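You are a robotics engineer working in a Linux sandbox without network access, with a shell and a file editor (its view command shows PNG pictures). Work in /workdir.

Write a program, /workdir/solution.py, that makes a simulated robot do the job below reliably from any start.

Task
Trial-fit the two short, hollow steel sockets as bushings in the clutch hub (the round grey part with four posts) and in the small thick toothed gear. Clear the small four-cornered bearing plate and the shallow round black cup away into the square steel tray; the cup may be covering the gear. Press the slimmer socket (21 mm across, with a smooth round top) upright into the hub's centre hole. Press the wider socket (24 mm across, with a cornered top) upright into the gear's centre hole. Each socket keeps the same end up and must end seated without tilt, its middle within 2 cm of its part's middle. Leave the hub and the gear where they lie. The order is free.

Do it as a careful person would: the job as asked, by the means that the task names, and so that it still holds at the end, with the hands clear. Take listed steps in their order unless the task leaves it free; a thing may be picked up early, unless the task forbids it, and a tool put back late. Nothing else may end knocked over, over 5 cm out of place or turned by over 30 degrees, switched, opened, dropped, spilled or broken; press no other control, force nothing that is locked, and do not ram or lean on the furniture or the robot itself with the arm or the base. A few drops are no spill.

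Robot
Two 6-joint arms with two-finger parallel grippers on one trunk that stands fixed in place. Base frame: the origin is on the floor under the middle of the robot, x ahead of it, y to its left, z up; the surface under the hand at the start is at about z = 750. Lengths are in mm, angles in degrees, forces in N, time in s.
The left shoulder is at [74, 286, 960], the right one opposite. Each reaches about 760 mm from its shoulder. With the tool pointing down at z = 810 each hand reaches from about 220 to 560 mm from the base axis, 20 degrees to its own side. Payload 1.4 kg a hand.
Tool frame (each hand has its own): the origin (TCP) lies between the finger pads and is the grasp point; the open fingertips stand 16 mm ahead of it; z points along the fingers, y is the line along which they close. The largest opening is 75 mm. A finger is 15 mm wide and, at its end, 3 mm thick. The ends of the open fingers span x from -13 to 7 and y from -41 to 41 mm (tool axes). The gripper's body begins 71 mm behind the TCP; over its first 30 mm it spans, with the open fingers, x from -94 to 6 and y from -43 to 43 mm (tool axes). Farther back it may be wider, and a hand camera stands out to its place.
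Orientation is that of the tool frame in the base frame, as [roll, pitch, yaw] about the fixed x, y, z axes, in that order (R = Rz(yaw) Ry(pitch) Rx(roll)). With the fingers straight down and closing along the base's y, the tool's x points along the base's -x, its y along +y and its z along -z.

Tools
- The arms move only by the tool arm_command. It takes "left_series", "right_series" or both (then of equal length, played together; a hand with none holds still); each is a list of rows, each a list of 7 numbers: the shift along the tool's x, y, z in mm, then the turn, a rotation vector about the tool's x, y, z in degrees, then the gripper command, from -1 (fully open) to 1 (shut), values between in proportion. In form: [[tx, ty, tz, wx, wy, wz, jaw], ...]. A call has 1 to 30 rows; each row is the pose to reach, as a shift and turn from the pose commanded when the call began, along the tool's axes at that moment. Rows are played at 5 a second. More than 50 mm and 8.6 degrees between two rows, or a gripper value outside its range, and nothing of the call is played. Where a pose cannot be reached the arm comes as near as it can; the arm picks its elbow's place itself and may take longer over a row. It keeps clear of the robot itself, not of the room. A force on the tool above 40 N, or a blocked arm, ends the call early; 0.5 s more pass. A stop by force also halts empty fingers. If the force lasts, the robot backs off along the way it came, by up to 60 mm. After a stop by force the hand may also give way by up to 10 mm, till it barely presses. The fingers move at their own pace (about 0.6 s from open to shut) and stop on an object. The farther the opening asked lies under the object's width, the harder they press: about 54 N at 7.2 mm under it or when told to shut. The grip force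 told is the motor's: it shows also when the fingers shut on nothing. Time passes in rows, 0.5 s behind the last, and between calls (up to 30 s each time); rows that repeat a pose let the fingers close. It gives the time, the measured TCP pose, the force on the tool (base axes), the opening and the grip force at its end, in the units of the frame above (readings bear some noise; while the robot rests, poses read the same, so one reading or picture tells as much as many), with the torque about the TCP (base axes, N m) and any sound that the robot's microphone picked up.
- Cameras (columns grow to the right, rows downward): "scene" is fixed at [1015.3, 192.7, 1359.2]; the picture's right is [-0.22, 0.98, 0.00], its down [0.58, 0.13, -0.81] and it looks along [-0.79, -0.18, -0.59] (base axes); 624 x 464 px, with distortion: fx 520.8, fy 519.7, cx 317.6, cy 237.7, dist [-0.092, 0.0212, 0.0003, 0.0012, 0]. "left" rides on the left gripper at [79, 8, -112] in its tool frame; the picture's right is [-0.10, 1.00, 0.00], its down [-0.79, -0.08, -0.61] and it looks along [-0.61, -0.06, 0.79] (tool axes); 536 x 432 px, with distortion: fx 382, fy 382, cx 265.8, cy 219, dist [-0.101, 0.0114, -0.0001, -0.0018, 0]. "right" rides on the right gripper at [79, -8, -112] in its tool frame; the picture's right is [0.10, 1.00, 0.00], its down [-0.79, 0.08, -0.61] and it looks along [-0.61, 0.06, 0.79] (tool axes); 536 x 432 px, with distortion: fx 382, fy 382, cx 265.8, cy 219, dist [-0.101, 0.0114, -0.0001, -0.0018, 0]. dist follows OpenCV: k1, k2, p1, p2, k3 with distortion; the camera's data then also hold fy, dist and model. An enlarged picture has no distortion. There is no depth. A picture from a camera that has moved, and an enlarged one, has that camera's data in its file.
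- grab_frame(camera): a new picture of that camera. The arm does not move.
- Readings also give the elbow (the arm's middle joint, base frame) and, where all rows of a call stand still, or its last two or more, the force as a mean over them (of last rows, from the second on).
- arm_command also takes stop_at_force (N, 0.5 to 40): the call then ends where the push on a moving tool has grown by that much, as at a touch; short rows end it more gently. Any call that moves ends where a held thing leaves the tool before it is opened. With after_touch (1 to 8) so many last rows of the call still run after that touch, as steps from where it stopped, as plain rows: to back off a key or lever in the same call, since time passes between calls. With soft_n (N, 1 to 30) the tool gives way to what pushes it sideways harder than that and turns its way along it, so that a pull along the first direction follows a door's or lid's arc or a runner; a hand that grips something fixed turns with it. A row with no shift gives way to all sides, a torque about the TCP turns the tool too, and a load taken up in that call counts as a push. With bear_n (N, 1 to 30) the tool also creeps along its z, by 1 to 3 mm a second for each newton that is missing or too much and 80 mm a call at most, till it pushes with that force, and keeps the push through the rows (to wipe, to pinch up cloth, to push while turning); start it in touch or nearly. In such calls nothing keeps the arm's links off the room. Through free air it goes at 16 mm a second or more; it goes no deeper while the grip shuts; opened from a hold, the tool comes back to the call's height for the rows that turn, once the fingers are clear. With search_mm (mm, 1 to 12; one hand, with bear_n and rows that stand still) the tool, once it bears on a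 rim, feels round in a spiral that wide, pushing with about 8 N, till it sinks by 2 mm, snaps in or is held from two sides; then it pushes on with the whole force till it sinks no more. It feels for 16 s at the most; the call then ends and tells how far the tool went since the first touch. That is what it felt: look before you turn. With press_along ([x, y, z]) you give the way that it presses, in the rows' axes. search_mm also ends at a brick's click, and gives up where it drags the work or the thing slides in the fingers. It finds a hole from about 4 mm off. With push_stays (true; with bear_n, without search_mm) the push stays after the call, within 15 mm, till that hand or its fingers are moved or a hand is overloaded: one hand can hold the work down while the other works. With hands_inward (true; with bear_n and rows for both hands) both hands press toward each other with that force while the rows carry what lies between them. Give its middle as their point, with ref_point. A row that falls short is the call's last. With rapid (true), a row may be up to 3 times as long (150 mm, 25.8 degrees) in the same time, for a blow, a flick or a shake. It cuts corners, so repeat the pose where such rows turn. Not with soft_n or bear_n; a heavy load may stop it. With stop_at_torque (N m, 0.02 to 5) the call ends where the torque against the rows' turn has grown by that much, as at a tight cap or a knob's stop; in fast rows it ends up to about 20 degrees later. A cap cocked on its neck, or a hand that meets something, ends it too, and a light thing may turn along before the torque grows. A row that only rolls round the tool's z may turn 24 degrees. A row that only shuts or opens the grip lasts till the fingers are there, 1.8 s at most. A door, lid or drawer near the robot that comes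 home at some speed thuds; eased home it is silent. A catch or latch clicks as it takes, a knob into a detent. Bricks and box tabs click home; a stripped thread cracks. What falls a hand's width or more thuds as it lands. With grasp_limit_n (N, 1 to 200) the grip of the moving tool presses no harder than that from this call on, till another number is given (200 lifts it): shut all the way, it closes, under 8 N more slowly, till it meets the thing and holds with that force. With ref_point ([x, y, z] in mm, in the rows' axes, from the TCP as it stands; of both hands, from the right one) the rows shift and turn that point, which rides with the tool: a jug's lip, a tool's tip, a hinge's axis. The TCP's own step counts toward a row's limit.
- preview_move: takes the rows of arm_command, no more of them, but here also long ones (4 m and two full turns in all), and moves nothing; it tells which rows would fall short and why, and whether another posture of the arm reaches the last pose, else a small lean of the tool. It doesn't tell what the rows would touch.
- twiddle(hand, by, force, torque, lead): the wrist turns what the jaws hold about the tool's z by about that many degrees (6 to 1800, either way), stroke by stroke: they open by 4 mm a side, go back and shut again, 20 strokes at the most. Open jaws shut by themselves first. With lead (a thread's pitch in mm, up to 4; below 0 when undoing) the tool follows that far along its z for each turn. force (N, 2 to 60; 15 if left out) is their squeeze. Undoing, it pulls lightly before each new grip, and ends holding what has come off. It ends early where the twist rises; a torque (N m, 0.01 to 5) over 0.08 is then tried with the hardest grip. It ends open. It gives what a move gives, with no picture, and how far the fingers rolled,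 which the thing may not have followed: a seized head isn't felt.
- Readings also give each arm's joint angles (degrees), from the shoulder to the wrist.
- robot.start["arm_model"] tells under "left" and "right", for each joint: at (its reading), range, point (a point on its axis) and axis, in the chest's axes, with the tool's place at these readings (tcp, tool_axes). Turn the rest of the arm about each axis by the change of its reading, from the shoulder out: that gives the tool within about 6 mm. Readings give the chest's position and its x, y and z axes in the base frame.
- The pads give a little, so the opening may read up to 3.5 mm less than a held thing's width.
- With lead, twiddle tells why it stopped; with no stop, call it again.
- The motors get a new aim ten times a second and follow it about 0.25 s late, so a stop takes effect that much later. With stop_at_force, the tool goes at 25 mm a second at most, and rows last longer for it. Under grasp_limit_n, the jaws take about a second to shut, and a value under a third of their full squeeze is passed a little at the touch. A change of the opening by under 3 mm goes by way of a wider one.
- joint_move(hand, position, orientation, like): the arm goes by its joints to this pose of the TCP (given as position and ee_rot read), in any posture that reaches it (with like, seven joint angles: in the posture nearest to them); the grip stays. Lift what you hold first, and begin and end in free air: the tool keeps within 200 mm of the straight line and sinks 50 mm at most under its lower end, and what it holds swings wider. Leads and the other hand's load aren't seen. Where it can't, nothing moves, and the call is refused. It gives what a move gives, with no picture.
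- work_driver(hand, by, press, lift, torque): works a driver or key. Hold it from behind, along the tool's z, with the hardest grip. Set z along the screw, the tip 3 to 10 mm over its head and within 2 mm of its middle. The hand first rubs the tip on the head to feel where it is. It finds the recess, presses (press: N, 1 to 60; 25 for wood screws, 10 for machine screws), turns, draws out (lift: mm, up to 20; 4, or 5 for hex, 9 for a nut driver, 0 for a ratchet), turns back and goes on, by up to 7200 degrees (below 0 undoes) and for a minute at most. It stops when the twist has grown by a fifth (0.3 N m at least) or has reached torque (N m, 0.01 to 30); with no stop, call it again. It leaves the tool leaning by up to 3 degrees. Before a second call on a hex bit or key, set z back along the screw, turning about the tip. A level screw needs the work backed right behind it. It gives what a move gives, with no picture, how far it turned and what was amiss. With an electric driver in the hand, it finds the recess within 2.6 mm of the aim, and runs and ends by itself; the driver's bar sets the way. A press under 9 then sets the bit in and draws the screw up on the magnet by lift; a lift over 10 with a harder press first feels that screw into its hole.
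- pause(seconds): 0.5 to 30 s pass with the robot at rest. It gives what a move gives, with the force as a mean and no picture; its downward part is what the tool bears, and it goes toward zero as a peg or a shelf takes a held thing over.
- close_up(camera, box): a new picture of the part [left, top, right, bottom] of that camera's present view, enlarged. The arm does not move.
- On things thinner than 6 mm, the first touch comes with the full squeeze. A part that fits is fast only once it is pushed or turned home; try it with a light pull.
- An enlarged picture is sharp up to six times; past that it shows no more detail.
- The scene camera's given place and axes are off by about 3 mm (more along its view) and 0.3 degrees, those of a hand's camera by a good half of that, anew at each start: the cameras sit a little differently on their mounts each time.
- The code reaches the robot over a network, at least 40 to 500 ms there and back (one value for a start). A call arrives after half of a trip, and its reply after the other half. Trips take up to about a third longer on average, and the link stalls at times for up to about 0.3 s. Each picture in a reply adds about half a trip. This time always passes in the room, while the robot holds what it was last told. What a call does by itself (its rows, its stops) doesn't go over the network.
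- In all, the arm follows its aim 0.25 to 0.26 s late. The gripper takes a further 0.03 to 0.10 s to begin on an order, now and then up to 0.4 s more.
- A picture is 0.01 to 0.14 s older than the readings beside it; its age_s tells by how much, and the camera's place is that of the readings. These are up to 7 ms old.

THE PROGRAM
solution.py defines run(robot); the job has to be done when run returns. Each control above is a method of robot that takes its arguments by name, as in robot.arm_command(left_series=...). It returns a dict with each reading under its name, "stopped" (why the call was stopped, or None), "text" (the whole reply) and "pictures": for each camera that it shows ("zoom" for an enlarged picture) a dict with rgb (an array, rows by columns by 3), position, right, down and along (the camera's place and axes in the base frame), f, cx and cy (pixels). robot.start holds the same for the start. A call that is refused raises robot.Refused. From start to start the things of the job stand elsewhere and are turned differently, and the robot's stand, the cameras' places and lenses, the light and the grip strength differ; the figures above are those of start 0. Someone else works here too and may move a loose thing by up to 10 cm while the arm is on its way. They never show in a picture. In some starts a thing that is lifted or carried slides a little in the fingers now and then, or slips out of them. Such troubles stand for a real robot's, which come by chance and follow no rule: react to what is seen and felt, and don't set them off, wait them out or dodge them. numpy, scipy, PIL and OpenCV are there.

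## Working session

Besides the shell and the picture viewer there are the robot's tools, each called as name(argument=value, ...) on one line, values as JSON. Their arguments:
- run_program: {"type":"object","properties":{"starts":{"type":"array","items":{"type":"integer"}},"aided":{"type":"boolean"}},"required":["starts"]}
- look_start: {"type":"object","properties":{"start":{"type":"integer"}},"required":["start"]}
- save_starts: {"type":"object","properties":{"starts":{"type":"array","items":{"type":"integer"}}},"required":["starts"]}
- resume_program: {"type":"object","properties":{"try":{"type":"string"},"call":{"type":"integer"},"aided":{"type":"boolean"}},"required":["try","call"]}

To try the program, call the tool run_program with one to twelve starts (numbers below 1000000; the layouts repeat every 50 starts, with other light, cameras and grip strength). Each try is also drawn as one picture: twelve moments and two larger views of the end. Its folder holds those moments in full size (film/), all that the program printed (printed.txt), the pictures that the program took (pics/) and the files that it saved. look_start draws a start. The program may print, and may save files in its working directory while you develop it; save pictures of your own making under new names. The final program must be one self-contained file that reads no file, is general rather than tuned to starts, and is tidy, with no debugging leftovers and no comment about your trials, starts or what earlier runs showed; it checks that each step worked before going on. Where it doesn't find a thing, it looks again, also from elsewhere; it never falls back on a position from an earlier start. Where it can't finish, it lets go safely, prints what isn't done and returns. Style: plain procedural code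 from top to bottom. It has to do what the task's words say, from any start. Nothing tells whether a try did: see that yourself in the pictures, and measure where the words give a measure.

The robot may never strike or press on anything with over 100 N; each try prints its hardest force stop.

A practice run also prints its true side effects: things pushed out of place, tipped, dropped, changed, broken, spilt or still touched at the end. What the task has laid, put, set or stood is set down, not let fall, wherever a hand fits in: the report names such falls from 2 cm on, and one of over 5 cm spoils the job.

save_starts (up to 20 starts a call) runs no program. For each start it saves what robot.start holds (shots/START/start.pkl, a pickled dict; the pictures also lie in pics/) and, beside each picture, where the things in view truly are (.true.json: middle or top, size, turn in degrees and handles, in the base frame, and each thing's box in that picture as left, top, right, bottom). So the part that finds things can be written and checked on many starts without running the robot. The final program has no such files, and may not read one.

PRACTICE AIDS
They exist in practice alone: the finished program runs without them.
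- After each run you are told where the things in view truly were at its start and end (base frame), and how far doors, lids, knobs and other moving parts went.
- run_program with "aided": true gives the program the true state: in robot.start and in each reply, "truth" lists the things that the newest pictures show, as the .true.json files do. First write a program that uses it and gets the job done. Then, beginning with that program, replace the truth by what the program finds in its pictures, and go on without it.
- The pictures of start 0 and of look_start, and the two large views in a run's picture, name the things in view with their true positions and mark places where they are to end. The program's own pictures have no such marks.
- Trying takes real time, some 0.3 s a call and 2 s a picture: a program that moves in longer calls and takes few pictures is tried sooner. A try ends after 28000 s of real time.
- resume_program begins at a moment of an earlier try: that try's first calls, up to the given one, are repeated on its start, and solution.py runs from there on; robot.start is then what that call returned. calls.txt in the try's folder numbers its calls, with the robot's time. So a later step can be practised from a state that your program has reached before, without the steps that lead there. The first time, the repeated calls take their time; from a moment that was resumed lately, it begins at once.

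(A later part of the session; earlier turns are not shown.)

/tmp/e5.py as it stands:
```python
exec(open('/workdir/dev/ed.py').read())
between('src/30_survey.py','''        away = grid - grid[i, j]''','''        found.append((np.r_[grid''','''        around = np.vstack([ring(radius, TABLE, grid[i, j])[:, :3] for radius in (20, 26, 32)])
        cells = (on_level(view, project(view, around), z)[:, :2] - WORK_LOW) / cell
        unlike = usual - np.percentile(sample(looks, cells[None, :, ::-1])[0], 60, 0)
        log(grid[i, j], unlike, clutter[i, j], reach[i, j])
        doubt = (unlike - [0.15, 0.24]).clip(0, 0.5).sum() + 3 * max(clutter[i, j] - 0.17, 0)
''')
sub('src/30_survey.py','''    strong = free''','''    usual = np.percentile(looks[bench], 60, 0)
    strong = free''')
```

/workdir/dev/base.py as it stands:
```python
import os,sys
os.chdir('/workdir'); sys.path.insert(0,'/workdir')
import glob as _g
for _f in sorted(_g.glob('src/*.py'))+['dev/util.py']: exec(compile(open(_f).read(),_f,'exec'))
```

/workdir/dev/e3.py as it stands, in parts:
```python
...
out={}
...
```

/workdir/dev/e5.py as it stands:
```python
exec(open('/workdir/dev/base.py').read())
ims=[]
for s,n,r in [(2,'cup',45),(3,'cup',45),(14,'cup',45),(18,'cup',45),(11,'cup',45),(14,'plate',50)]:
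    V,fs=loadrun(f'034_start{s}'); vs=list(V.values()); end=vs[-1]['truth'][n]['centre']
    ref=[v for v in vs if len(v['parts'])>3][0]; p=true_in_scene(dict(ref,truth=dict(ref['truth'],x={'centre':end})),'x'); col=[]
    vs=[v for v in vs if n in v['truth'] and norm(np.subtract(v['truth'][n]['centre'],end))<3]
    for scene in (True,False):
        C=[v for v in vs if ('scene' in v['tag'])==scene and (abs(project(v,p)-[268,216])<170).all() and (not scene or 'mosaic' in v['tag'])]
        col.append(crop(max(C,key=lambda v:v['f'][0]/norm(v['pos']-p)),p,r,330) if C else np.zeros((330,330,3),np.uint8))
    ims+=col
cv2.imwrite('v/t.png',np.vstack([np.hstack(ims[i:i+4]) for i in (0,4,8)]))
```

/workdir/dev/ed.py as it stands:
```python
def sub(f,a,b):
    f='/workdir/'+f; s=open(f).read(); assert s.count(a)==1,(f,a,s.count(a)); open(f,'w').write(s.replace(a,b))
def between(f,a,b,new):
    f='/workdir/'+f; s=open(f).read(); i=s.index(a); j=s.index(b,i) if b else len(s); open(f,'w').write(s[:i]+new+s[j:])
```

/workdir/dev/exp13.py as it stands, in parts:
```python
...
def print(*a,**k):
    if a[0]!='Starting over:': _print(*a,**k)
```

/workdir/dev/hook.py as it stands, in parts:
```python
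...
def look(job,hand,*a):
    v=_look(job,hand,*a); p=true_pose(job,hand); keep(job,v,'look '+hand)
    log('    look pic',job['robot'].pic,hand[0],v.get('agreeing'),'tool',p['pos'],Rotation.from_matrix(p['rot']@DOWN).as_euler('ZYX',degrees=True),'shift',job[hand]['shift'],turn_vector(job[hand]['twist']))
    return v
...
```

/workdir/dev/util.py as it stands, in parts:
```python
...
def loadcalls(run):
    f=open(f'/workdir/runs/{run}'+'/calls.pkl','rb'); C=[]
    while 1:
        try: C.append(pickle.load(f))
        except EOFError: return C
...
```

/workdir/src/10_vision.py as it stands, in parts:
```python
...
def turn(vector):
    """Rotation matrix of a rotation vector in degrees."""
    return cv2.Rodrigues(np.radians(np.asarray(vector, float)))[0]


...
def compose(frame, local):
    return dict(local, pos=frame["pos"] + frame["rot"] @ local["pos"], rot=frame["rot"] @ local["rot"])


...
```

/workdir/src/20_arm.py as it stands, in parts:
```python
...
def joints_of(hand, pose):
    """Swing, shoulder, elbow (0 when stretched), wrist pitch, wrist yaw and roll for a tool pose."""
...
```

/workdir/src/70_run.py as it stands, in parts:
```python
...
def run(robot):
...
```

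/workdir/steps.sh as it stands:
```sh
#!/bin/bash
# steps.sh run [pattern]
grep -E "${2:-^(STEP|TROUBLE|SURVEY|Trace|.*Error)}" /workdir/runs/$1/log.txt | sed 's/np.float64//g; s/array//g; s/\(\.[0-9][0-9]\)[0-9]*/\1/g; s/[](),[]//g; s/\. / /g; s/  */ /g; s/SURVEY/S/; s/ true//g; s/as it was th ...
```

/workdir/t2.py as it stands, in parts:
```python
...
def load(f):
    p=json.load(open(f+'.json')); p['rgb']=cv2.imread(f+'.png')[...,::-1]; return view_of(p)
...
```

run_program(starts=[2,3,14,18,11,7,21,28], aided=true)

```text
start 2: the program ran to its end; ended at 660 s after 330 calls; force stops 0; side effects: none; picture: runs/035_start2/film.png
truly, at the start (base frame, mm): clutch lifter plate middle [533.0, 164.0, 756.0], turned -109.0 degrees; steel soaking tray middle [355.0, 326.0, 770.0], turned 89.0 degrees; socket middle [266.0, 194.0, 764.0], turned 87.0 degrees; clutch hub middle [342.0, 61.0, 766.0], turned 88.0 degrees; oil spinner cup middle [360.0, -60.0, 772.0], turned -90.0 degrees; socket middle [283.0, -181.0, 764.0], turned 68.0 degrees; primary drive gear middle [360.0, -60.0, 757.0], turned -90.0 degrees; low round stool middle [566.0, 403.0, 833.0], turned -90.0 degrees; small nut middle [604.0, 243.0, 752.0], turned -80.0 degrees; used clutch spring middle [588.0, -57.0, 762.0], turned -123.0 degrees; wire brush middle [265.0, -420.0, 770.0], turned 88.0 degrees; used clutch spring middle [598.0, -41.0, 762.0], turned -123.0 degrees; used clutch spring middle [608.0, -25.0, 762.0], turned -123.0 degrees; socket extension bar middle [644.0, 102.0, 763.0], turned -90.0 degrees; used clutch spring middle [640.0, -27.0, 770.0], turned -90.0 degrees; blue plastic scraper middle [374.0, -394.0, 761.0], turned 85.0 degrees
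truly, at the end (base frame, mm): clutch lifter plate middle [391.0, 290.0, 760.0], turned -94.0 degrees; steel soaking tray middle [355.0, 326.0, 770.0], turned 89.0 degrees; socket middle [266.0, 194.0, 764.0], turned 87.0 degrees; clutch hub middle [342.0, 61.0, 766.0], turned 88.0 degrees; oil spinner cup middle [318.0, 325.0, 761.0], turned -32.0 degrees; socket middle [283.0, -181.0, 764.0], turned 68.0 degrees; primary drive gear middle [360.0, -60.0, 757.0], turned -90.0 degrees; oily grey rag middle [290.0, -700.0, 758.0], its own corners [[351.0, -623.0, 751.0], [385.0, -712.0, 751.0], [261.0, -806.0, 751.0], [201.0, -689.0, 749.0]], 72% lying open; wire brush middle [265.0, -420.0, 770.0], turned 88.0 degrees; blue plastic scraper middle [374.0, -394.0, 761.0], turned 85.0 degrees; long cover bolt middle [285.0, -890.0, 758.0], turned 166.0 degrees; long cover bolt middle [271.0, -890.0, 758.0], turned -7.0 degrees; long cover bolt middle [306.0, -890.0, 758.0], turned 166.0 degrees; long cover bolt middle [292.0, -890.0, 758.0], turned -14.0 degrees; long cover bolt middle [326.0, -890.0, 758.0], turned 166.0 degrees; steel bolt dish middle [320.0, -890.0, 766.0], turned -90.0 degrees
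All done.
real 1494 s, cpu 313, calls 330, pics 236

start 3: the program ran to its end; ended at 983 s after 511 calls; force stops 0; side effects: none; picture: runs/035_start3/film.png
truly, at the start (base frame, mm): clutch lifter plate middle [689.0, 47.0, 756.0], turned 177.0 degrees; steel soaking tray middle [445.0, 259.0, 770.0], turned -119.0 degrees; socket middle [403.0, 10.0, 764.0], turned -79.0 degrees; clutch hub middle [509.0, 3.0, 766.0], turned -73.0 degrees; oil spinner cup middle [510.0, -110.0, 772.0], turned -90.0 degrees; socket middle [419.0, -241.0, 764.0], turned -135.0 degrees; primary drive gear middle [510.0, -110.0, 757.0], turned -90.0 degrees; wire brush middle [415.0, -470.0, 770.0], turned 88.0 degrees; blue plastic scraper middle [524.0, -444.0, 761.0], turned 85.0 degrees
truly, at the end (base frame, mm): clutch lifter plate middle [613.0, 117.0, 756.0], turned 174.0 degrees; steel soaking tray middle [445.0, 259.0, 770.0], turned -119.0 degrees; socket middle [403.0, 10.0, 764.0], turned -79.0 degrees; clutch hub middle [509.0, 3.0, 766.0], turned -73.0 degrees; oil spinner cup middle [412.0, 276.0, 761.0], turned -96.0 degrees; socket middle [419.0, -241.0, 764.0], turned -135.0 degrees; primary drive gear middle [510.0, -110.0, 757.0], turned -90.0 degrees; wire brush middle [415.0, -470.0, 770.0], turned 88.0 degrees; oily grey rag middle [440.0, -750.0, 758.0], its own corners [[501.0, -673.0, 751.0], [535.0, -762.0, 751.0], [411.0, -856.0, 751.0], [351.0, -739.0, 749.0]], 72% lying open
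Not done: plate
real 2055 s, cpu 415, calls 511, pics 341

start 14: the program ran to its end; ended at 689 s after 296 calls; force stops 0; side effects: none; picture: runs/035_start14/film.png
truly, at the start (base frame, mm): clutch lifter plate middle [600.0, -31.0, 756.0], turned -90.0 degrees; steel soaking tray middle [375.0, 146.0, 770.0], turned -1.0 degrees; socket middle [359.0, -37.0, 764.0], turned -141.0 degrees; clutch hub middle [510.0, -20.0, 766.0], turned -90.0 degrees; oil spinner cup middle [410.0, -160.0, 772.0], turned -90.0 degrees; socket middle [383.0, -333.0, 764.0], turned 105.0 degrees; primary drive gear middle [410.0, -160.0, 757.0], turned -90.0 degrees; wire brush middle [315.0, -520.0, 770.0], turned 88.0 degrees; used clutch spring middle [638.0, -157.0, 762.0], turned -123.0 degrees; used clutch spring middle [648.0, -141.0, 762.0], turned -123.0 degrees; low round stool middle [616.0, 303.0, 833.0], turned -90.0 degrees; blue plastic scraper middle [424.0, -494.0, 761.0], turned 85.0 degrees; used clutch spring middle [658.0, -125.0, 762.0], turned -123.0 degrees; used clutch spring middle [690.0, -127.0, 770.0], turned -90.0 degrees; black side panel middle [703.0, -199.0, 762.0], turned -90.0 degrees; clutch flange bolt middle [717.0, -216.0, 757.0], turned 75.0 degrees
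truly, at the end (base frame, mm): clutch lifter plate middle [536.0, 73.0, 756.0], turned -117.0 degrees; steel soaking tray middle [375.0, 146.0, 770.0], turned -1.0 degrees; socket middle [359.0, -37.0, 764.0], turned -141.0 degrees; clutch hub middle [509.0, -20.0, 766.0], turned -90.0 degrees; oil spinner cup middle [362.0, 84.0, 779.0], turned -32.0 degrees; socket middle [383.0, -333.0, 764.0], turned 105.0 degrees; primary drive gear middle [410.0, -160.0, 757.0], turned -90.0 degrees; wire brush middle [315.0, -520.0, 770.0], turned 88.0 degrees; blue plastic scraper middle [424.0, -494.0, 761.0], turned 85.0 degrees; oily grey rag middle [340.0, -800.0, 758.0], its own corners [[401.0, -723.0, 751.0], [435.0, -812.0, 751.0], [311.0, -906.0, 751.0], [251.0, -789.0, 749.0]], 72% lying open
Not done: plate
real 1474 s, cpu 357, calls 296, pics 229

start 18: the program ran to its end; ended at 647 s after 314 calls; force stops 0; side effects: none; picture: runs/035_start18/film.png
truly, at the start (base frame, mm): clutch lifter plate middle [650.0, 69.0, 756.0], turned -90.0 degrees; steel soaking tray middle [384.0, 276.0, 770.0], turned 15.0 degrees; socket middle [428.0, 29.0, 764.0], turned 17.0 degrees; clutch hub middle [535.0, 94.0, 766.0], turned -85.0 degrees; oil spinner cup middle [460.0, -60.0, 772.0], turned -90.0 degrees; socket middle [448.0, -252.0, 764.0], turned 127.0 degrees; primary drive gear middle [460.0, -60.0, 757.0], turned -90.0 degrees; wire brush middle [365.0, -420.0, 770.0], turned 88.0 degrees
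truly, at the end (base frame, mm): clutch lifter plate middle [584.0, 205.0, 756.0], turned -22.0 degrees; steel soaking tray middle [383.0, 277.0, 770.0], turned 15.0 degrees; socket middle [429.0, 26.0, 764.0], turned 17.0 degrees; clutch hub middle [535.0, 94.0, 766.0], turned -85.0 degrees; oil spinner cup middle [348.0, 267.0, 761.0], turned -52.0 degrees; socket middle [448.0, -252.0, 764.0], turned 127.0 degrees; primary drive gear middle [460.0, -60.0, 757.0], turned -90.0 degrees; wire brush middle [365.0, -420.0, 770.0], turned 88.0 degrees; oily grey rag middle [390.0, -700.0, 758.0], its own corners [[451.0, -623.0, 751.0], [485.0, -712.0, 751.0], [361.0, -806.0, 751.0], [301.0, -689.0, 749.0]], 72% lying open; blue plastic scraper middle [474.0, -394.0, 761.0], turned 85.0 degrees
Not done: plate
real 1495 s, cpu 394, calls 314, pics 237

start 11: the program ran to its end; ended at 276 s after 175 calls; force stops 0; side effects: filter cap is still touched; picture: runs/035_start11/film.png
truly, at the start (base frame, mm): clutch lifter plate middle [650.0, 69.0, 756.0], turned -90.0 degrees; steel soaking tray middle [421.0, 309.0, 770.0], turned -147.0 degrees; socket middle [400.0, -66.0, 764.0], turned -111.0 degrees; clutch hub middle [433.0, 96.0, 766.0], turned -169.0 degrees; oil spinner cup middle [460.0, -60.0, 772.0], turned -90.0 degrees; socket middle [536.0, -199.0, 764.0], turned -123.0 degrees; primary drive gear middle [460.0, -60.0, 757.0], turned -90.0 degrees; wire brush middle [365.0, -420.0, 770.0], turned 88.0 degrees
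truly, at the end (base frame, mm): clutch lifter plate middle [650.0, 69.0, 756.0], turned -90.0 degrees; steel soaking tray middle [421.0, 309.0, 770.0], turned -147.0 degrees; socket middle [400.0, -66.0, 764.0], turned -111.0 degrees; clutch hub middle [433.0, 96.0, 766.0], turned -169.0 degrees; oil spinner cup middle [455.0, 111.0, 789.0], turned -63.0 degrees; socket middle [536.0, -199.0, 764.0], turned -123.0 degrees; primary drive gear middle [460.0, -60.0, 757.0], turned -90.0 degrees; used clutch spring middle [698.0, -41.0, 762.0], turned -123.0 degrees; used clutch spring middle [688.0, -57.0, 762.0], turned -123.0 degrees; used clutch spring middle [708.0, -25.0, 762.0], turned -123.0 degrees; socket extension bar middle [744.0, 102.0, 763.0], turned -90.0 degrees; used clutch spring middle [740.0, -27.0, 770.0], turned -90.0 degrees; low round stool middle [666.0, 403.0, 833.0], turned -90.0 degrees; short steel bar middle [806.0, 56.0, 755.0], turned -90.0 degrees; black side panel middle [753.0, -99.0, 762.0], turned -90.0 degrees; wire brush middle [365.0, -420.0, 770.0], turned 88.0 degrees
CRASH KeyError('hub')
real 473 s, cpu 82, calls 175, pics 124

start 7: the program ran to its end; ended at 654 s after 251 calls; force stops 0; side effects: none; picture: runs/035_start7/film.png
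truly, at the start (base frame, mm): clutch lifter plate middle [637.0, 196.0, 756.0], turned -93.0 degrees; steel soaking tray middle [499.0, 249.0, 770.0], turned -90.0 degrees; socket middle [349.0, 199.0, 764.0], turned -142.0 degrees; clutch hub middle [560.0, 80.0, 766.0], turned -90.0 degrees; oil spinner cup middle [460.0, -60.0, 772.0], turned -90.0 degrees; socket middle [538.0, -130.0, 764.0], turned -48.0 degrees; primary drive gear middle [460.0, -60.0, 757.0], turned -90.0 degrees; wire brush middle [365.0, -420.0, 770.0], turned 88.0 degrees; low round stool middle [666.0, 403.0, 833.0], turned -90.0 degrees; small nut middle [704.0, 243.0, 752.0], turned -80.0 degrees
truly, at the end (base frame, mm): clutch lifter plate middle [656.0, 174.0, 756.0], turned -137.0 degrees; steel soaking tray middle [499.0, 249.0, 770.0], turned -90.0 degrees; socket middle [349.0, 199.0, 764.0], turned -142.0 degrees; clutch hub middle [560.0, 80.0, 766.0], turned -90.0 degrees; oil spinner cup middle [463.0, 212.0, 761.0], turned -59.0 degrees; socket middle [538.0, -130.0, 764.0], turned -48.0 degrees; primary drive gear middle [460.0, -60.0, 757.0], turned -90.0 degrees; wire brush middle [365.0, -420.0, 770.0], turned 88.0 degrees; oily grey rag middle [390.0, -700.0, 758.0], its own corners [[451.0, -623.0, 751.0], [485.0, -712.0, 751.0], [361.0, -806.0, 751.0], [301.0, -689.0, 749.0]], 72% lying open; blue plastic scraper middle [474.0, -394.0, 761.0], turned 85.0 degrees
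Not done: plate
real 1421 s, cpu 378, calls 251, pics 198

start 21: the program ran to its end; ended at 501 s after 259 calls; force stops 0; side effects: none; picture: runs/035_start21/film.png
truly, at the start (base frame, mm): clutch lifter plate middle [650.0, -31.0, 756.0], turned -90.0 degrees; steel soaking tray middle [378.0, 212.0, 770.0], turned 5.0 degrees; socket middle [399.0, -18.0, 764.0], turned -122.0 degrees; clutch hub middle [560.0, -20.0, 766.0], turned -90.0 degrees; oil spinner cup middle [460.0, -160.0, 772.0], turned -90.0 degrees; socket middle [398.0, -323.0, 764.0], turned -70.0 degrees; primary drive gear middle [460.0, -160.0, 757.0], turned -90.0 degrees; wire brush middle [365.0, -520.0, 770.0], turned 88.0 degrees; blue plastic scraper middle [474.0, -494.0, 761.0], turned 85.0 degrees; used clutch spring middle [688.0, -157.0, 762.0], turned -123.0 degrees; used clutch spring middle [698.0, -141.0, 762.0], turned -123.0 degrees; used clutch spring middle [708.0, -125.0, 762.0], turned -123.0 degrees
truly, at the end (base frame, mm): clutch lifter plate middle [409.0, 251.0, 760.0], turned -28.0 degrees; steel soaking tray middle [378.0, 212.0, 770.0], turned 5.0 degrees; socket middle [399.0, -18.0, 764.0], turned -122.0 degrees; clutch hub middle [559.0, -20.0, 766.0], turned -90.0 degrees; oil spinner cup middle [350.0, 183.0, 761.0], turned -12.0 degrees; socket middle [398.0, -323.0, 764.0], turned -70.0 degrees; primary drive gear middle [460.0, -160.0, 757.0], turned -90.0 degrees; wire brush middle [365.0, -520.0, 770.0], turned 88.0 degrees; oily grey rag middle [390.0, -800.0, 758.0], its own corners [[451.0, -723.0, 751.0], [485.0, -812.0, 751.0], [361.0, -906.0, 751.0], [301.0, -789.0, 749.0]], 72% lying open; blue plastic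 scraper middle [474.0, -494.0, 761.0], turned 85.0 degrees
All done.
real 1039 s, cpu 258, calls 259, pics 183

start 28: the program ran to its end; ended at 797 s after 355 calls; force stops 0; side effects: none; picture: runs/035_start28/film.png
truly, at the start (base frame, mm): clutch lifter plate middle [650.0, 19.0, 756.0], turned -90.0 degrees; steel soaking tray middle [417.0, 263.0, 770.0], turned 122.0 degrees; socket middle [428.0, 82.0, 764.0], turned 139.0 degrees; clutch hub middle [560.0, 30.0, 766.0], turned -90.0 degrees; oil spinner cup middle [460.0, -110.0, 772.0], turned -90.0 degrees; socket middle [432.0, -171.0, 764.0], turned 139.0 degrees; primary drive gear middle [460.0, -110.0, 757.0], turned -90.0 degrees; wire brush middle [365.0, -470.0, 770.0], turned 88.0 degrees; used clutch spring middle [688.0, -107.0, 762.0], turned -123.0 degrees; used clutch spring middle [698.0, -91.0, 762.0], turned -123.0 degrees; used clutch spring middle [708.0, -75.0, 762.0], turned -123.0 degrees; blue plastic scraper middle [474.0, -444.0, 761.0], turned 85.0 degrees
truly, at the end (base frame, mm): clutch lifter plate middle [519.0, 153.0, 756.0], turned 166.0 degrees; steel soaking tray middle [417.0, 263.0, 770.0], turned 122.0 degrees; socket middle [428.0, 82.0, 764.0], turned 139.0 degrees; clutch hub middle [558.0, 30.0, 766.0], turned -89.0 degrees; oil spinner cup middle [447.0, 283.0, 761.0], turned -32.0 degrees; socket middle [432.0, -171.0, 764.0], turned 139.0 degrees; primary drive gear middle [460.0, -110.0, 757.0], turned -90.0 degrees; wire brush middle [365.0, -470.0, 770.0], turned 88.0 degrees; oily grey rag middle [390.0, -750.0, 758.0], its own corners [[451.0, -673.0, 751.0], [485.0, -762.0, 751.0], [361.0, -856.0, 751.0],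 [301.0, -739.0, 749.0]], 72% lying open; blue plastic scraper middle [474.0, -444.0, 761.0], turned 85.0 degrees
Not done: plate
real 1613 s, cpu 372, calls 355, pics 266
```

```bash
cd /workdir; for s in 3 14 18 7 28 11; do echo "== $s"; ./steps.sh 035_start$s '^(STEP|TROUBLE|SURVEY cup|Trace|.*Error|  sighted plate|  drag)' | sed 's/sighted/s/g; s/TROUBLE/T/g' | cut -c1-330; done
```

```text
== 3
S cup 510 -110 772 0 seen 513 -118 772 0;
* cup;T test drop;S cup 490 92 757 0 seen 494 86 757 0;
* cup;T the left arm was stopped: stopped in row 1 left hand: the held thing left the tool; the commanded pose;S cup 489 95 757 0 seen 493 89 757 0;
* cup;T the cup is not there;S cup 407 109 757 0 seen 411 103 757 0;
* cup;
* plate; drag 0.58 left 45 -90 -65.8 23.9 0 ; s plate 694.5 39.8 750 0 0.1 0 0 0 0.78 yaw 40.9 0;
* plate; drag 0.63 left 45 -90 -65.8 23.9 0 ; s plate 691.8 40.5 750 0.1 0.1 0 0 0 0.77 yaw 40.5 0;
* plate; drag 0.63 left 42 -90 -65.8 23.9 0 ; s plate 690.5 40.8 750 0.1 0.1 0 0 0 0.78 yaw 40.6 0;
* plate; drag 0.59 left 42 -90 -65.8 23.9 0 ; s plate 688 41.8 750 0 0.1 0 0 0 0.79 yaw 40.7 0;
* plate; s plate 687.6 41.7 750 3.2 -0.9 0 0 0 0.65 yaw 41.0 0; s plate 685.5 42.3 750 -2.2 0.6 0 0 0 0.63 yaw 27.6 0;T the fingers have missed the plate;
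* plate; s plate 671.2 48.9 750 1.6 -0.8 0 0 0 0.7 yaw 39.3 0; s plate 671.9 48.4 750 0.7 -0.5 0 0 0 0.64 yaw 47.3 0;T test drop;
== 14
S cup 410 -160 772 0 seen 413 -165 772 0;
* cup;T test drop;S cup 382 14 757 0 seen 384 10 757 0;
* cup;T test drop;S cup 362 77 781 63 seen 362 73 785 66;
* plate; s plate 602.9 -34.1 750 0.4 0.3 0 0 0 0.73 yaw 42.8 0; s plate 603.3 -34.1 750 0.4 0 0 0 0 0.72 yaw 42.6 0;T test drop;S cup 362 77 781 63 seen 362 73 785 66;
* plate; s plate 539 36.7 762 0.3 0.3 0 14.9 17.8 0.73 yaw 55.1 0; s plate 538.8 37.6 762 -0.2 0.9 0 14.7 18 0.75 yaw 55.7 0;T test drop;S cup 362 84 779 49 seen 363 80 777 50;
== 18
S cup 460 -60 772 0 seen 458 -56 772 0;
* cup;T test drop;S cup 455 -23 768 27 seen 454 -18 772 0;
* cup;T test drop;S cup 420 50 773 42 seen 418 54 772 41;
* cup;
* plate; s plate 649.9 73.4 750 0.5 -0.1 0 0 0 0.73 yaw 46.8 0; s plate 651.7 71.7 750 1.9 -1.7 0 0 0 0.74 yaw 45.1 0;T test drop;
== 7
S cup 460 -60 772 0 seen 456 -60 772 0;
* cup;T test drop;
* plate; s plate 633.9 193.7 750 0.2 0 0 0 0 0.67 yaw 39.4 0; s plate 634 193.5 750 0.1 -0.2 0 0 0 0.59 yaw 39.7 0;T test drop;
* plate; s plate 635.8 194.2 750 0.3 0 0 0 0 0.67 yaw 50.2 0; s plate 636.9 193.8 750 1 -0.4 0 0 0 0.51 yaw 55.5 0;T test drop;
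== 28
S cup 460 -110 772 0 seen 463 -111 772 0;
* cup;T test drop;S cup 460 -112 772 0 seen 463 -113 772 0;
* cup;T the left arm was stopped: stopped in row 9 left hand: the held thing left the tool; the commanded pose;S cup 459 -108 772 0 seen 461 -109 772 0;
* cup;
* plate; s plate 654.6 15.5 750 1.9 -1.7 0 0 0 0.7 yaw 44.4 0; s plate 653.4 16.8 750 -1.2 1.3 0 0 0 0.55 yaw 36.9 0;T test drop;
* plate; s plate 511 115.7 750 0.2 0.1 0 0 0 0.82 yaw 56.2 0; s plate 511 115.8 750 -0 0.1 0 0 0 0.78 yaw 54.9 0;T test drop;
== 11
S cup 460 -60 772 0 seen 460 -61 772 0;
* cup;T test drop;S cup 454 112 789 0 seen 446 110 757 0;
* cup;Traceback most recent call last:;KeyError: 'hub';
```

```bash
cd /workdir && for s in 3 14 18 7 28; do grep "TRUE plate" runs/035_start$s/log.txt | tail -1; done; grep -A12 Traceback runs/035_start11/log.txt | grep File | cut -d, -f3 | tr '\n' ' '; sed "s/\[(2,'cup',45).*\]:/[(s,'plate',48) for s in (3,14,18,7,28)]+[(11,'cup',70)]:/; s/034_/035_/" dev/e5.py > dev/f5.py; python dev/f5.py
```

```text
      TRUE plate [613.0, 117.0, 756.0] 174.0 0 [750.0, 762.0]
      TRUE plate [536.0, 73.0, 756.0] -117.0 180 [750.0, 762.0]
      TRUE plate [584.0, 205.0, 756.0] -22.0 180 [750.0, 762.0]
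      TRUE plate [656.0, 174.0, 756.0] -137.0 180 [750.0, 762.0]
      TRUE plate [519.0, 153.0, 756.0] 166.0 180 [750.0, 762.0]
 in run  in run  in clear_away  in carry 
```

View /workdir/v/t.png

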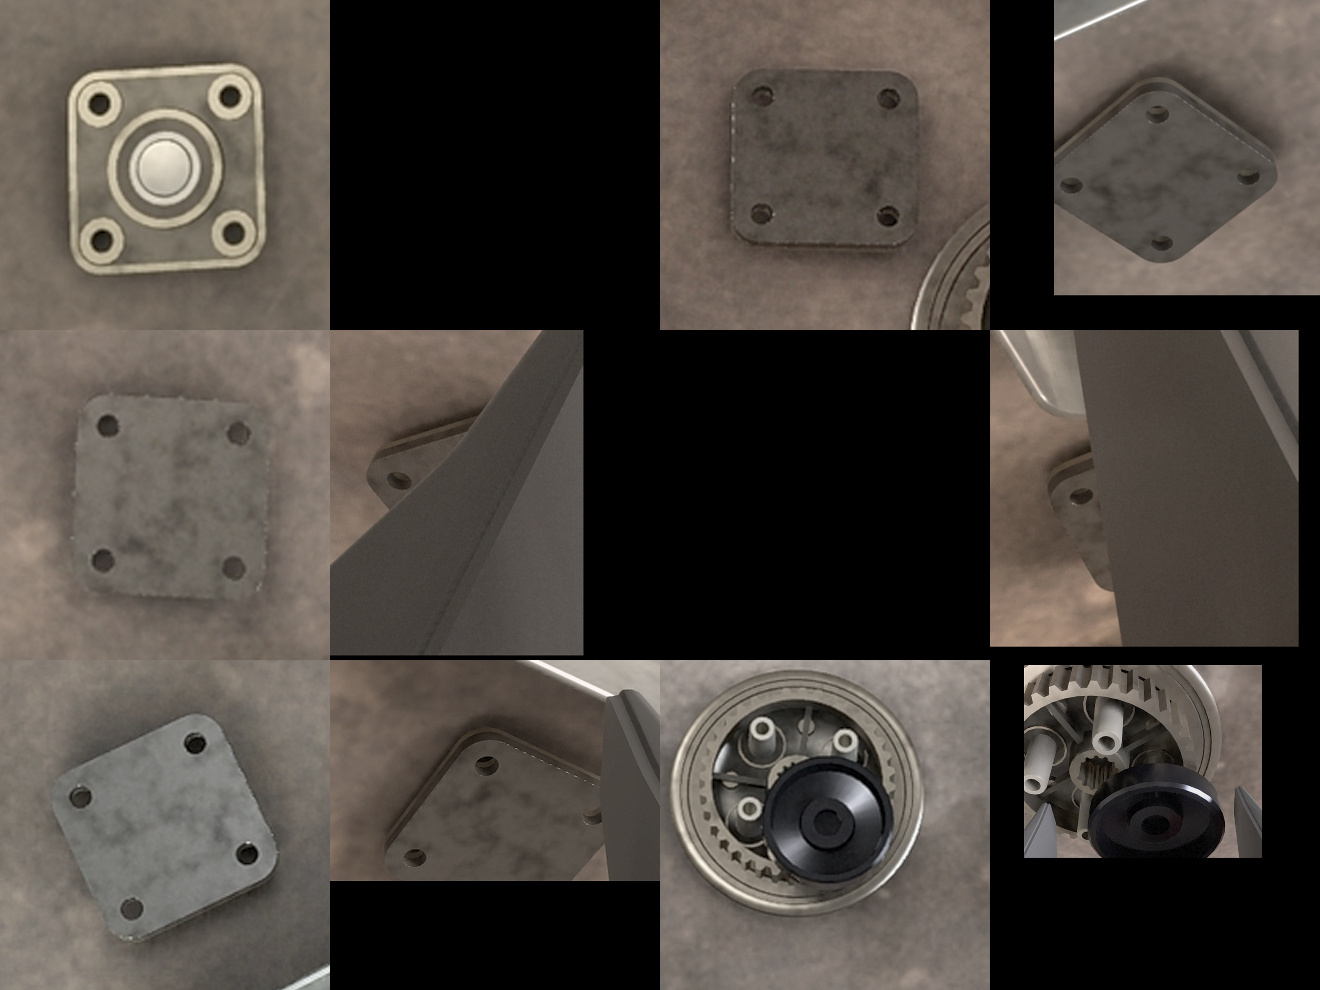

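```bash
cd /workdir && awk '/^STEP plate/{n++} n==1||n==5' runs/035_start3/log.txt | grep -vE "search|options|zoom" | cut -c1-150 | sed 's/  */ /g; s/np.float64//g; s/ shift.*//; s/ look pic//; s/\.0,/,/g' | head -90
```

```text
STEP plate
 plan plate (inf, None)
 drag 0.5807358233469009 left 45 -90 [-65.8 23.9 0. ]
 #203 t408 l 20 [330.2, 217.6, 1004.6] F [5.1, -0.7, 2.7] gap 75.0 0.1 
 146 l 484 tool [ 332. 211.1 1005.8] [-14.3 -4.9 -1. ]
 #205 t414 l 20 [677.9, 57, 852.7] F [-14.5, 3.1, 2.0] gap 75.0 0.0 
 147 l 62 tool [679.9 49.9 862.8] [ 66. 0.1 -47.2]
 #207 t418 l 14 [681.2, 53.6, 780.9] F [-8.8, 2.3, 2.8] gap 0.0 34.9 
 #208 t420 l 5 [679.3, 53.7, 779.3] F [4.2, -1.3, -2.1] gap 0.0 35.1 
 148 l 81 tool [682.7 49.5 787.3] [ 68. -0.2 -45. ]
 #210 t422 l 5 [675, 49.4, 777.8] F [8.6, -2.7, -2.6] gap 0.0 34.4 
 #211 t424 l 5 [678.1, 50.6, 783.4] F [-1.7, 0, -1.7] gap 0.0 34.9 
 149 l 82 tool [680.6 44.3 791.4] [ 67.5 -0.2 -45. ]
 sighted plate [694.5 39.8 750. ] [0. 0.1 0. ] [0. 0.] 0.78 yaw 40.9 0
 #214 t427 l 6 [678.6, 51.2, 776.6] F [-4.5, 2.3, 1.3] gap 0.0 34.2 
 #215 t429 l 5 [679.4, 50.8, 769.2] F [-12.7, 3.8, 1.3] gap 0.0 34.2 
 #216 t431 l 5 [677.5, 51.7, 767.7] F [6.4, -2.3, -2.1] gap 0.0 34.8 
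 151 l 77 tool [679.8 45.1 775.7] [ 67.7 0.1 -45.1]
 #218 t433 l 5 [676.5, 52.6, 768.8] F [0.8, 0, -2.9] gap 0.0 34.5 
 #219 t435 l 5 [677.7, 52.4, 770.1] F [13.4, -4.2, -4.5] gap 0.0 34.9 
 152 l 76 tool [679.9 45.4 777.3] [ 67.7 0. -45.2]
 #221 t438 l 8 [674.8, 54.5, 765.6] F [-0.5, -0.1, 6.0] gap 0.0 34.1 
 153 l 79 tool [678.4 46.8 775.5] [ 67.5 -0.4 -44. ]
 #223 t441 l 11 [654.3, 60.4, 758.4] F [9.2, -2.6, 0.0] gap 0.0 34.7 
 TRUE plate [687, 47, 756.0] 177.0 0 [750, 762.0]
 154 l 87 tool [658.4 54. 767.7] [ 67.5 0.2 -43. ]
 #225 t444 l 9 [635.3, 66.8, 754.5] F [6.8, -1.7, 0.9] gap 0.0 35.2 
 TRUE plate [686, 48, 756.0] 177.0 0 [750, 762.0]
 155 l 104 tool [639.2 60.9 763.9] [ 67.5 0.1 -42.5]
 #227 t447 l 9 [618.2, 73.2, 754.1] F [4.3, -1.4, 1.1] gap 0.0 34.2 
 156 l 103 tool [621.7 67.3 763.8] [ 67.6 0.1 -42.5]
 #229 t450 l 9 [601.4, 78.7, 754.4] F [6.4, -2.8, 0.5] gap 0.0 34.7 
 157 l 117 tool [604.7 72.9 763.9] [ 67.3 -0.1 -42.3]
 #231 t453 l 9 [600.4, 79.5, 758.6] F [-0.7, 0.2, -2.9] gap 0.0 35.4 
 #232 t457 l 13 [600.4, 79.1, 829.6] F [-1, 0.2, -3.9] gap 0.0 34.3 
 #233 t464 l 30 [282.1, 467.4, 1014.8] F [1.5, 0.4, 2.0] gap 74.7 0.0 
 #234 t466 l 8 [135, 570.6, 1005.2] F [0.7, -2.2, -0.6] gap 74.7 0.0 
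SURVEY plate [686 48 756] 0 seen (array([692., 40., 756.]), 0)
STEP plate
 plan plate ((2.4077530099502833), ('left', (-22.4), 48))
 #422 t828 l 21 [318.3, 192.9, 1013.5] F [-2.4, 1.1, -2.5] gap 75.0 0.0 
 282 l 441 tool [ 319.4 185.1 1014.4] [-20.5 -6.1 0.5]
 #424 t833 l 21 [675, 56, 832.9] F [4.8, -1.7, 1.0] gap 75.0 0.0 
 283 l 108 tool [674.6 47.5 837.7] [-22.7 -46.3 0.4]
 plan plate ((3.068637723182506), ('left', (-22.4), 48))
 #426 t836 l 9 [679, 53.7, 795.6] F [-4.2, 0.9, 3.3] gap 45.9 0.0 
 284 l 122 tool [679.6 45.4 801.5] [-22.6 -47.7 -0. ]
 sighted plate [687.6 41.7 750. ] [ 3.2 -0.9 0. ] [0. 0.] 0.65 yaw 41.0 0
 #429 t841 l 8 [682.9, 52, 768.9] F [-3.8, 0, 2.4] gap 45.9 0.0 
 #430 t843 l 5 [682.4, 52.7, 764.4] F [-3, 0.4, 1.0] gap 45.9 0.0 
 #431 t844 l 5 [681.5, 51.3, 764.6] F [2.4, -1.1, -0.9] gap 45.9 0.0 
 286 l 55 tool [682.7 44.7 769.6] [-22.6 -48.4 0. ]
 #433 t847 l 5 [680.4, 51.5, 765.2] F [6.9, -2.7, -1.6] gap 45.9 0.0 
 287 l 60 tool [681.6 45.5 770. ] [-22.4 -47.8 0. ]
 #435 t849 l 5 [679.9, 51.3, 765.2] F [-2.1, 0.4, -1.7] gap 45.9 0.0 
 #436 t850 l 5 [679.3, 50.3, 765.9] F [-0.6, 0.3, -0.6] gap 45.9 0.0 
 288 l 64 tool [680.4 45.5 770.7] [-22.3 -47.5 -0.2]
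 #438 t852 l 5 [679.2, 49.7, 765.2] F [-1.2, 0.3, -0.5] gap 45.9 0.1 
 #439 t854 l 5 [680.8, 48.2, 767.5] F [-0.6, 0.1, 1.0] gap 45.9 0.1 
 289 l 66 tool [682.5 43.6 772.8] [-22.3 -48.2 -0.2]
 sighted plate [685.5 42.3 750. ] [-2.2 0.6 0. ] [0. 0.] 0.63 yaw 27.6 0
 #442 t857 l 3 [683.1, 47.1, 770.6] F [-3.9, 1.7, 1.3] gap 0.0 37.8 
 TRUE plate [664, 57, 756.0] 173.0 0 [750, 762.0]
 #443 t859 l 3 [681.9, 47.1, 769.0] F [-5.3, 2.6, 0.9] gap 46.5 0.2 
TROUBLE the fingers have missed the plate
 #444 t862 l 13 [680.8, 47.6, 828.5] F [12.8, -4.6, -2.0] gap 46.5 0.0 
 #445 t869 l 30 [315.9, 403.2, 1010.1] F [-2.2, -1.6, -2.4] gap 75.0 0.1 
 #446 t872 l 11 [137.4, 570, 1006.0] F [-1.1, -5, -1.4] gap 75.0 0.1 
SURVEY plate [664 57 756] 0 seen (array([670., 50., 756.]), 0)
```

```bash
cd /workdir && cat dev/plan_test.py; ls shots | tr '\n' ' '; grep -l "  drag" runs/*/log.txt | tr '\n' ' '; python - <<'E'
exec(open('/workdir/dev/base.py').read())
for n,kw,r in loadcalls('035_start3'):
    if 426<=n<=443:
        p={'pos':np.array(r['left_position']),'rot':Rotation.from_euler('xyz',r['left_ee_rot'],degrees=True).as_matrix()}
        print(n,joints_of('left',p).round(1),np.round(kw['left_series'][-1][:3],1),[ (k,v) for k,v in r.items() if 'allow' in k])
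E
```

```text
exec(open('/workdir/dev/base.py').read())
def layout(s):
    T={}
    for c in ['scene','left','right']: T.update(truth(json.load(open(f'shots/{s}/pics/000_{c}.true.json'))['things']))
    job={'parts':{n:dict(kind=n,pos=np.r_[t['centre'][:2],t['foot_top_z'][0]],rot=turn([0,0,t['yaw']+45*(n=='plate')])) for n,t in T.items()}}
    for h in HANDS: job[h]={'shift':np.zeros(3),'twist':np.eye(3),'failed':[]}
    return job
if __name__=='__main__':
  for s in map(int,sys.argv[1:]):
    job=layout(s); out='%2d'%s; t=time.time()
    for n in('cup','plate','wide','slim'):
        p=best_plan(job,n)
        if p:
            h,hd,l=p; q=joints_of(h,grip_pose(n,job['parts'][n]['pos'],hd,l)); c2,spot,h2=best_delivery(job,h,n,l); q2=joints_of(h,grip_pose(n,spot,h2,l))
            out+=' | %s %s l%2d a%3d e%3d/%3d c%.1f'%(n,h[0],l,hd-bearing(job['parts'][n]['pos']-BASE[h]),q[2],q2[2],c2); job['parts'][n]['pos']=spot-14*UP*(n in SOCKETS)
        else: out+=' | %s NONE L%.0f R%.0f          '%(n,*[norm((job['parts'][n]['pos']-BASE[h])[:2]) for h in HANDS])
    print(out,'%.0fs'%(time.time()-t))
0 1 10 11 12 13 14 15 16 17 18 19 2 20 21 22 23 24 25 26 27 28 29 3 30 31 32 33 34 35 36 37 38 39 4 5 6 7 8 9 runs/021_start8/log.txt runs/034_start14/log.txt runs/034_start18/log.txt runs/034_start2/log.txt runs/034_start21/log.txt runs/034_start28/log.txt runs/034_start3/log.txt runs/034_start7/log.txt runs/035_start3/log.txt 426 [-21.7  74.9  22.8  36.5  -0.9  -3.1] [26.  -3.8 30.1] [("left joints allow a turn about the tool's z of", [110.0, -120.0])]
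429 [-21.8  77.9  23.6  31.6  -0.4  -2.7] [17.1 -0.7 22.3] [("left joints allow a turn about the tool's z of", [110.0, -120.0])]
430 [-21.7  78.9  22.2  32.6  -0.6  -3.1] [5.7 0.5 1. ] [("left joints allow a turn about the tool's z of", [110.0, -120.0])]
431 [-21.8  78.4  23.3  31.9  -0.8  -3. ] [-8.7 -2.2 -7.1] [("left joints allow a turn about the tool's z of", [110.0, -120.0])]
433 [-21.9  78.5  22.6  32.9  -0.6  -2.9] [-4.1 -0.7 -2.4] [("left joints allow a turn about the tool's z of", [110.0, -120.0])]
435 [-21.9  78.7  22.2  33.4  -0.5  -2.9] [-2.6 -1.  -0.2] [("left joints allow a turn about the tool's z of", [110.0, -120.0])]
436 [-22.   78.7  22.   33.7  -0.7  -2.8] [ 1.6 -1.5  0.5] [("left joints allow a turn about the tool's z of", [110.0, -120.0])]
438 [-22.1  78.2  23.4  32.4  -0.4  -2.5] [-1.6 -0.2  0.9] [("left joints allow a turn about the tool's z of", [110.0, -120.0])]
439 [-22.1  78.6  22.3  32.9  -0.8  -2.9] [ 7.9 -1.1  5.4] [("left joints allow a turn about the tool's z of", [110.0, -120.0])]
442 [-22.1  79.   20.9  33.4  -0.7  -3. ] [0. 0. 0.] [("left joints allow a turn about the tool's z of", [110.0, -120.0])]
443 [-22.2  79.2  20.6  33.9  -0.7  -3.1] [0. 0. 0.] [("left joints allow a turn about the tool's z of", [110.0, -120.0])]
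```

```bash
cd /workdir && cat > dev/f6.py <<'E'
exec(open('/workdir/dev/base.py').read())
def track(run,h):
    rp=lambda r:{'pos':np.array(r[h+'_position']),'rot':Rotation.from_euler('xyz',r[h+'_ee_rot'],degrees=True).as_matrix()}
    s=int(run.split('start')[1]); cmd=rp(pickle.load(open(f'shots/{s}/start.pkl','rb'))); out=[]
    for n,kw,r in loadcalls(run):
        if h+'_series' not in kw: continue
        row=np.array(kw[h+'_series'][-1]); cmd=rp(r) if r['stopped'] else compose(cmd,{'pos':row[:3],'rot':turn(row[3:6])})
        out.append((n,cmd,rp(r),r))
    return out
if __name__=='__main__':
  for n,cmd,p,r in track('035_start3','left'):
    if 422<=n<=445 or 203<=n<=221: print(n,joints_of('left',p).round(1),(joints_of('left',cmd)-joints_of('left',p)).round(1),(cmd['pos']-p['pos']).round(1),r['left_joint angles'])
E
python dev/f6.py | sed 's/  */ /g'
```

```text
203 [-16.4 9.9 74.1 93.6 -1.2 -1. ] [ 0. -0.5 0.1 0.2 0.5 0.2] [-1.4 2.1 2. ] [16.4, 9.9, 0.0, 87.8, 79.9, 88.8, -1.0]
205 [-16.2 62.5 41. 31.5 -6. 82.1] [ 0.2 0.8 -0.3 -0.9 -0.5 0.4] [ 2.7 0.5 -3.5] [16.2, 62.5, 0.0, 54.8, 17.7, 84.0, 82.1]
207 [-16.8 71.5 38.9 26.1 -4.4 84.1] [-0.1 0.7 -0.3 -0.3 0.3 0.1] [ 0.4 -0.2 -4.8] [16.8, 71.4, 0.0, 52.7, 12.4, 85.7, 84.1]
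208 [-17. 71.3 39.3 26.3 -3.9 83.5] [-0.2 -0.7 0.3 0.2 0.3 -0. ] [-0.2 -1.5 5.1] [17.0, 71.3, 0.0, 53.1, 12.6, 86.1, 83.5]
210 [-17.4 70.9 40.3 26.1 -3.8 83.9] [-0.1 -0.9 -0.2 0.5 -0.3 0.1] [ 1.4 -2.1 10. ] [17.4, 70.8, 0.0, 54.1, 12.4, 86.1, 83.9]
211 [-17.2 70.9 39.3 26.8 -4. 83.5] [ 0.1 -1. -0.1 0.1 -0.3 -0.2] [ 3.1 -0.7 12.5] [17.2, 70.9, 0.0, 52.9, 13.2, 86.0, 83.5]
214 [-17.1 71.6 39.8 25.2 -4.3 83.7] [ 0.1 0.8 0.1 -0.4 -0.1 0.1] [-1.6 1.4 -8.9] [17.1, 71.6, 0.0, 53.5, 11.5, 85.7, 83.7]
215 [-17.2 72.7 39.1 24.8 -4. 83.8] [ 0.1 0.4 0.2 -0.2 0.1 -0.2] [-1.3 2. -5.8] [17.2, 72.7, 0.0, 52.9, 11.0, 86.0, 83.7]
216 [-17.1 72.4 40. 24.4 -4. 83.8] [ 0.2 -0.9 0.2 0.8 -0.3 -0.4] [-0.5 1.2 6.2] [17.1, 72.3, 0.0, 53.9, 10.6, 86.0, 83.8]
218 [-17.1 72.4 39.3 26. -4.1 83.8] [ 0.1 -1. 0. -0. -0.1 -0.5] [ 3.4 0.5 11.3] [17.1, 72.3, 0.0, 53.1, 12.2, 85.9, 83.7]
219 [-17.1 72. 40.3 24.4 -4. 83.7] [ 0.1 -0.8 -0.3 0.4 0.1 -0.5] [3. 0.7 9.7] [17.1, 72.0, 0.0, 54.0, 10.7, 86.0, 83.7]
221 [-17.1 72.5 39.1 26.8 -3.7 83.2] [ 0.2 2.6 1.4 3.7 0.9 -0.9] [-26.8 12.9 -47.8] [17.1, 72.5, 0.0, 53.0, 12.9, 86.3, 83.2]
422 [-22.8 8.5 73.6 94.4 0.3 -0.6] [-0.1 -0. 0.1 0.1 0.3 0.2] [-0.4 0.6 -0. ] [22.8, 8.5, 0.0, 87.3, 80.7, 90.3, -0.6]
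424 [-21.7 72.8 18. 44.7 -0.4 -3.2] [ 0.3 0.9 -0.7 -0.2 -0.3 -0.4] [ 2.2 2.6 -5.2] [21.8, 72.6, 0.0, 32.0, 30.8, 89.6, -3.2]
426 [-21.7 74.9 22.8 36.5 -0.9 -3.1] [ 0.1 0.1 1.6 -1.7 -0. 0.1] [-0.4 1.7 -7.7] [21.7, 74.9, 0.0, 36.5, 22.8, 89.1, -3.1]
429 [-21.8 77.9 23.6 31.6 -0.4 -2.7] [ 0.1 1. -0.2 -0.4 0.1 -0. ] [-0.6 1.7 -8.8] [21.8, 77.8, 0.0, 37.4, 17.9, 89.5, -2.8]
430 [-21.7 78.9 22.2 32.6 -0.6 -3.1] [ 0.2 0.6 0.2 0.1 -0.3 -0.2] [-2.8 3. -9.2] [21.7, 78.8, 0.0, 36.0, 18.9, 89.4, -3.1]
431 [-21.8 78.4 23.3 31.9 -0.8 -3. ] [ 0.1 -0.4 -0.1 1.1 -0.2 0.3] [-1.9 1.6 1.8] [21.8, 78.4, 0.0, 37.0, 18.1, 89.2, -3.0]
433 [-21.9 78.5 22.6 32.9 -0.6 -2.9] [ 0. -0.5 -0.5 1.1 0.1 0.4] [-0.1 0.2 5.8] [21.9, 78.4, 0.0, 36.6, 19.0, 89.4, -2.9]
435 [-21.9 78.7 22.2 33.4 -0.5 -2.9] [-0. -0.7 -0.1 0.3 0.1 0.4] [ 1.5 -1.3 7.8] [21.9, 78.7, 0.0, 35.9, 19.7, 89.4, -2.9]
436 [-22. 78.7 22. 33.7 -0.7 -2.8] [-0. -0.9 0.9 -0.6 -0.1 0.3] [ 0.8 -1.3 5.6] [22.0, 78.4, 0.0, 36.2, 19.7, 89.3, -2.8]
438 [-22.1 78.2 23.4 32.4 -0.4 -2.5] [-0. -0.4 -0.4 0. 0. 0.1] [ 2.3 -1.6 6.8] [22.1, 78.0, 0.0, 37.4, 18.5, 89.6, -2.5]
439 [-22.1 78.6 22.3 32.9 -0.8 -2.9] [-0.1 0.9 -1. 0.6 -0.1 -0.2] [-1. -0.3 -4.9] [22.1, 78.5, 0.0, 36.0, 19.1, 89.3, -2.8]
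442 [-22.1 79. 20.9 33.4 -0.7 -3. ] [-0. 0.5 0.4 0.1 -0.1 -0.1] [-3.3 0.8 -8. ] [22.1, 78.9, 0.0, 34.9, 19.5, 89.4, -3.0]
443 [-22.2 79.2 20.6 33.9 -0.7 -3.1] [ 0. 0.3 0.7 -0.4 -0.1 -0. ] [-2.1 0.8 -6.4] [22.1, 79.0, 0.0, 34.7, 19.9, 89.3, -3.1]
444 [-22.1 75.7 13.8 44.5 -0.8 -3.1] [ 0. -1. 0.4 -0.1 -0. 0. ] [ 1. -0.4 8.5] [22.2, 75.6, 0.0, 27.8, 30.6, 89.3, -3.1]
445 [21.8 7.8 75.2 93.8 0.4 0.6] [ 0.2 0.3 -0.8 0.4 -0.4 -0.4] [1.1 0.4 1.8] [-21.8, 7.9, 0.0, 88.8, 80.1, 90.5, 0.6]
```

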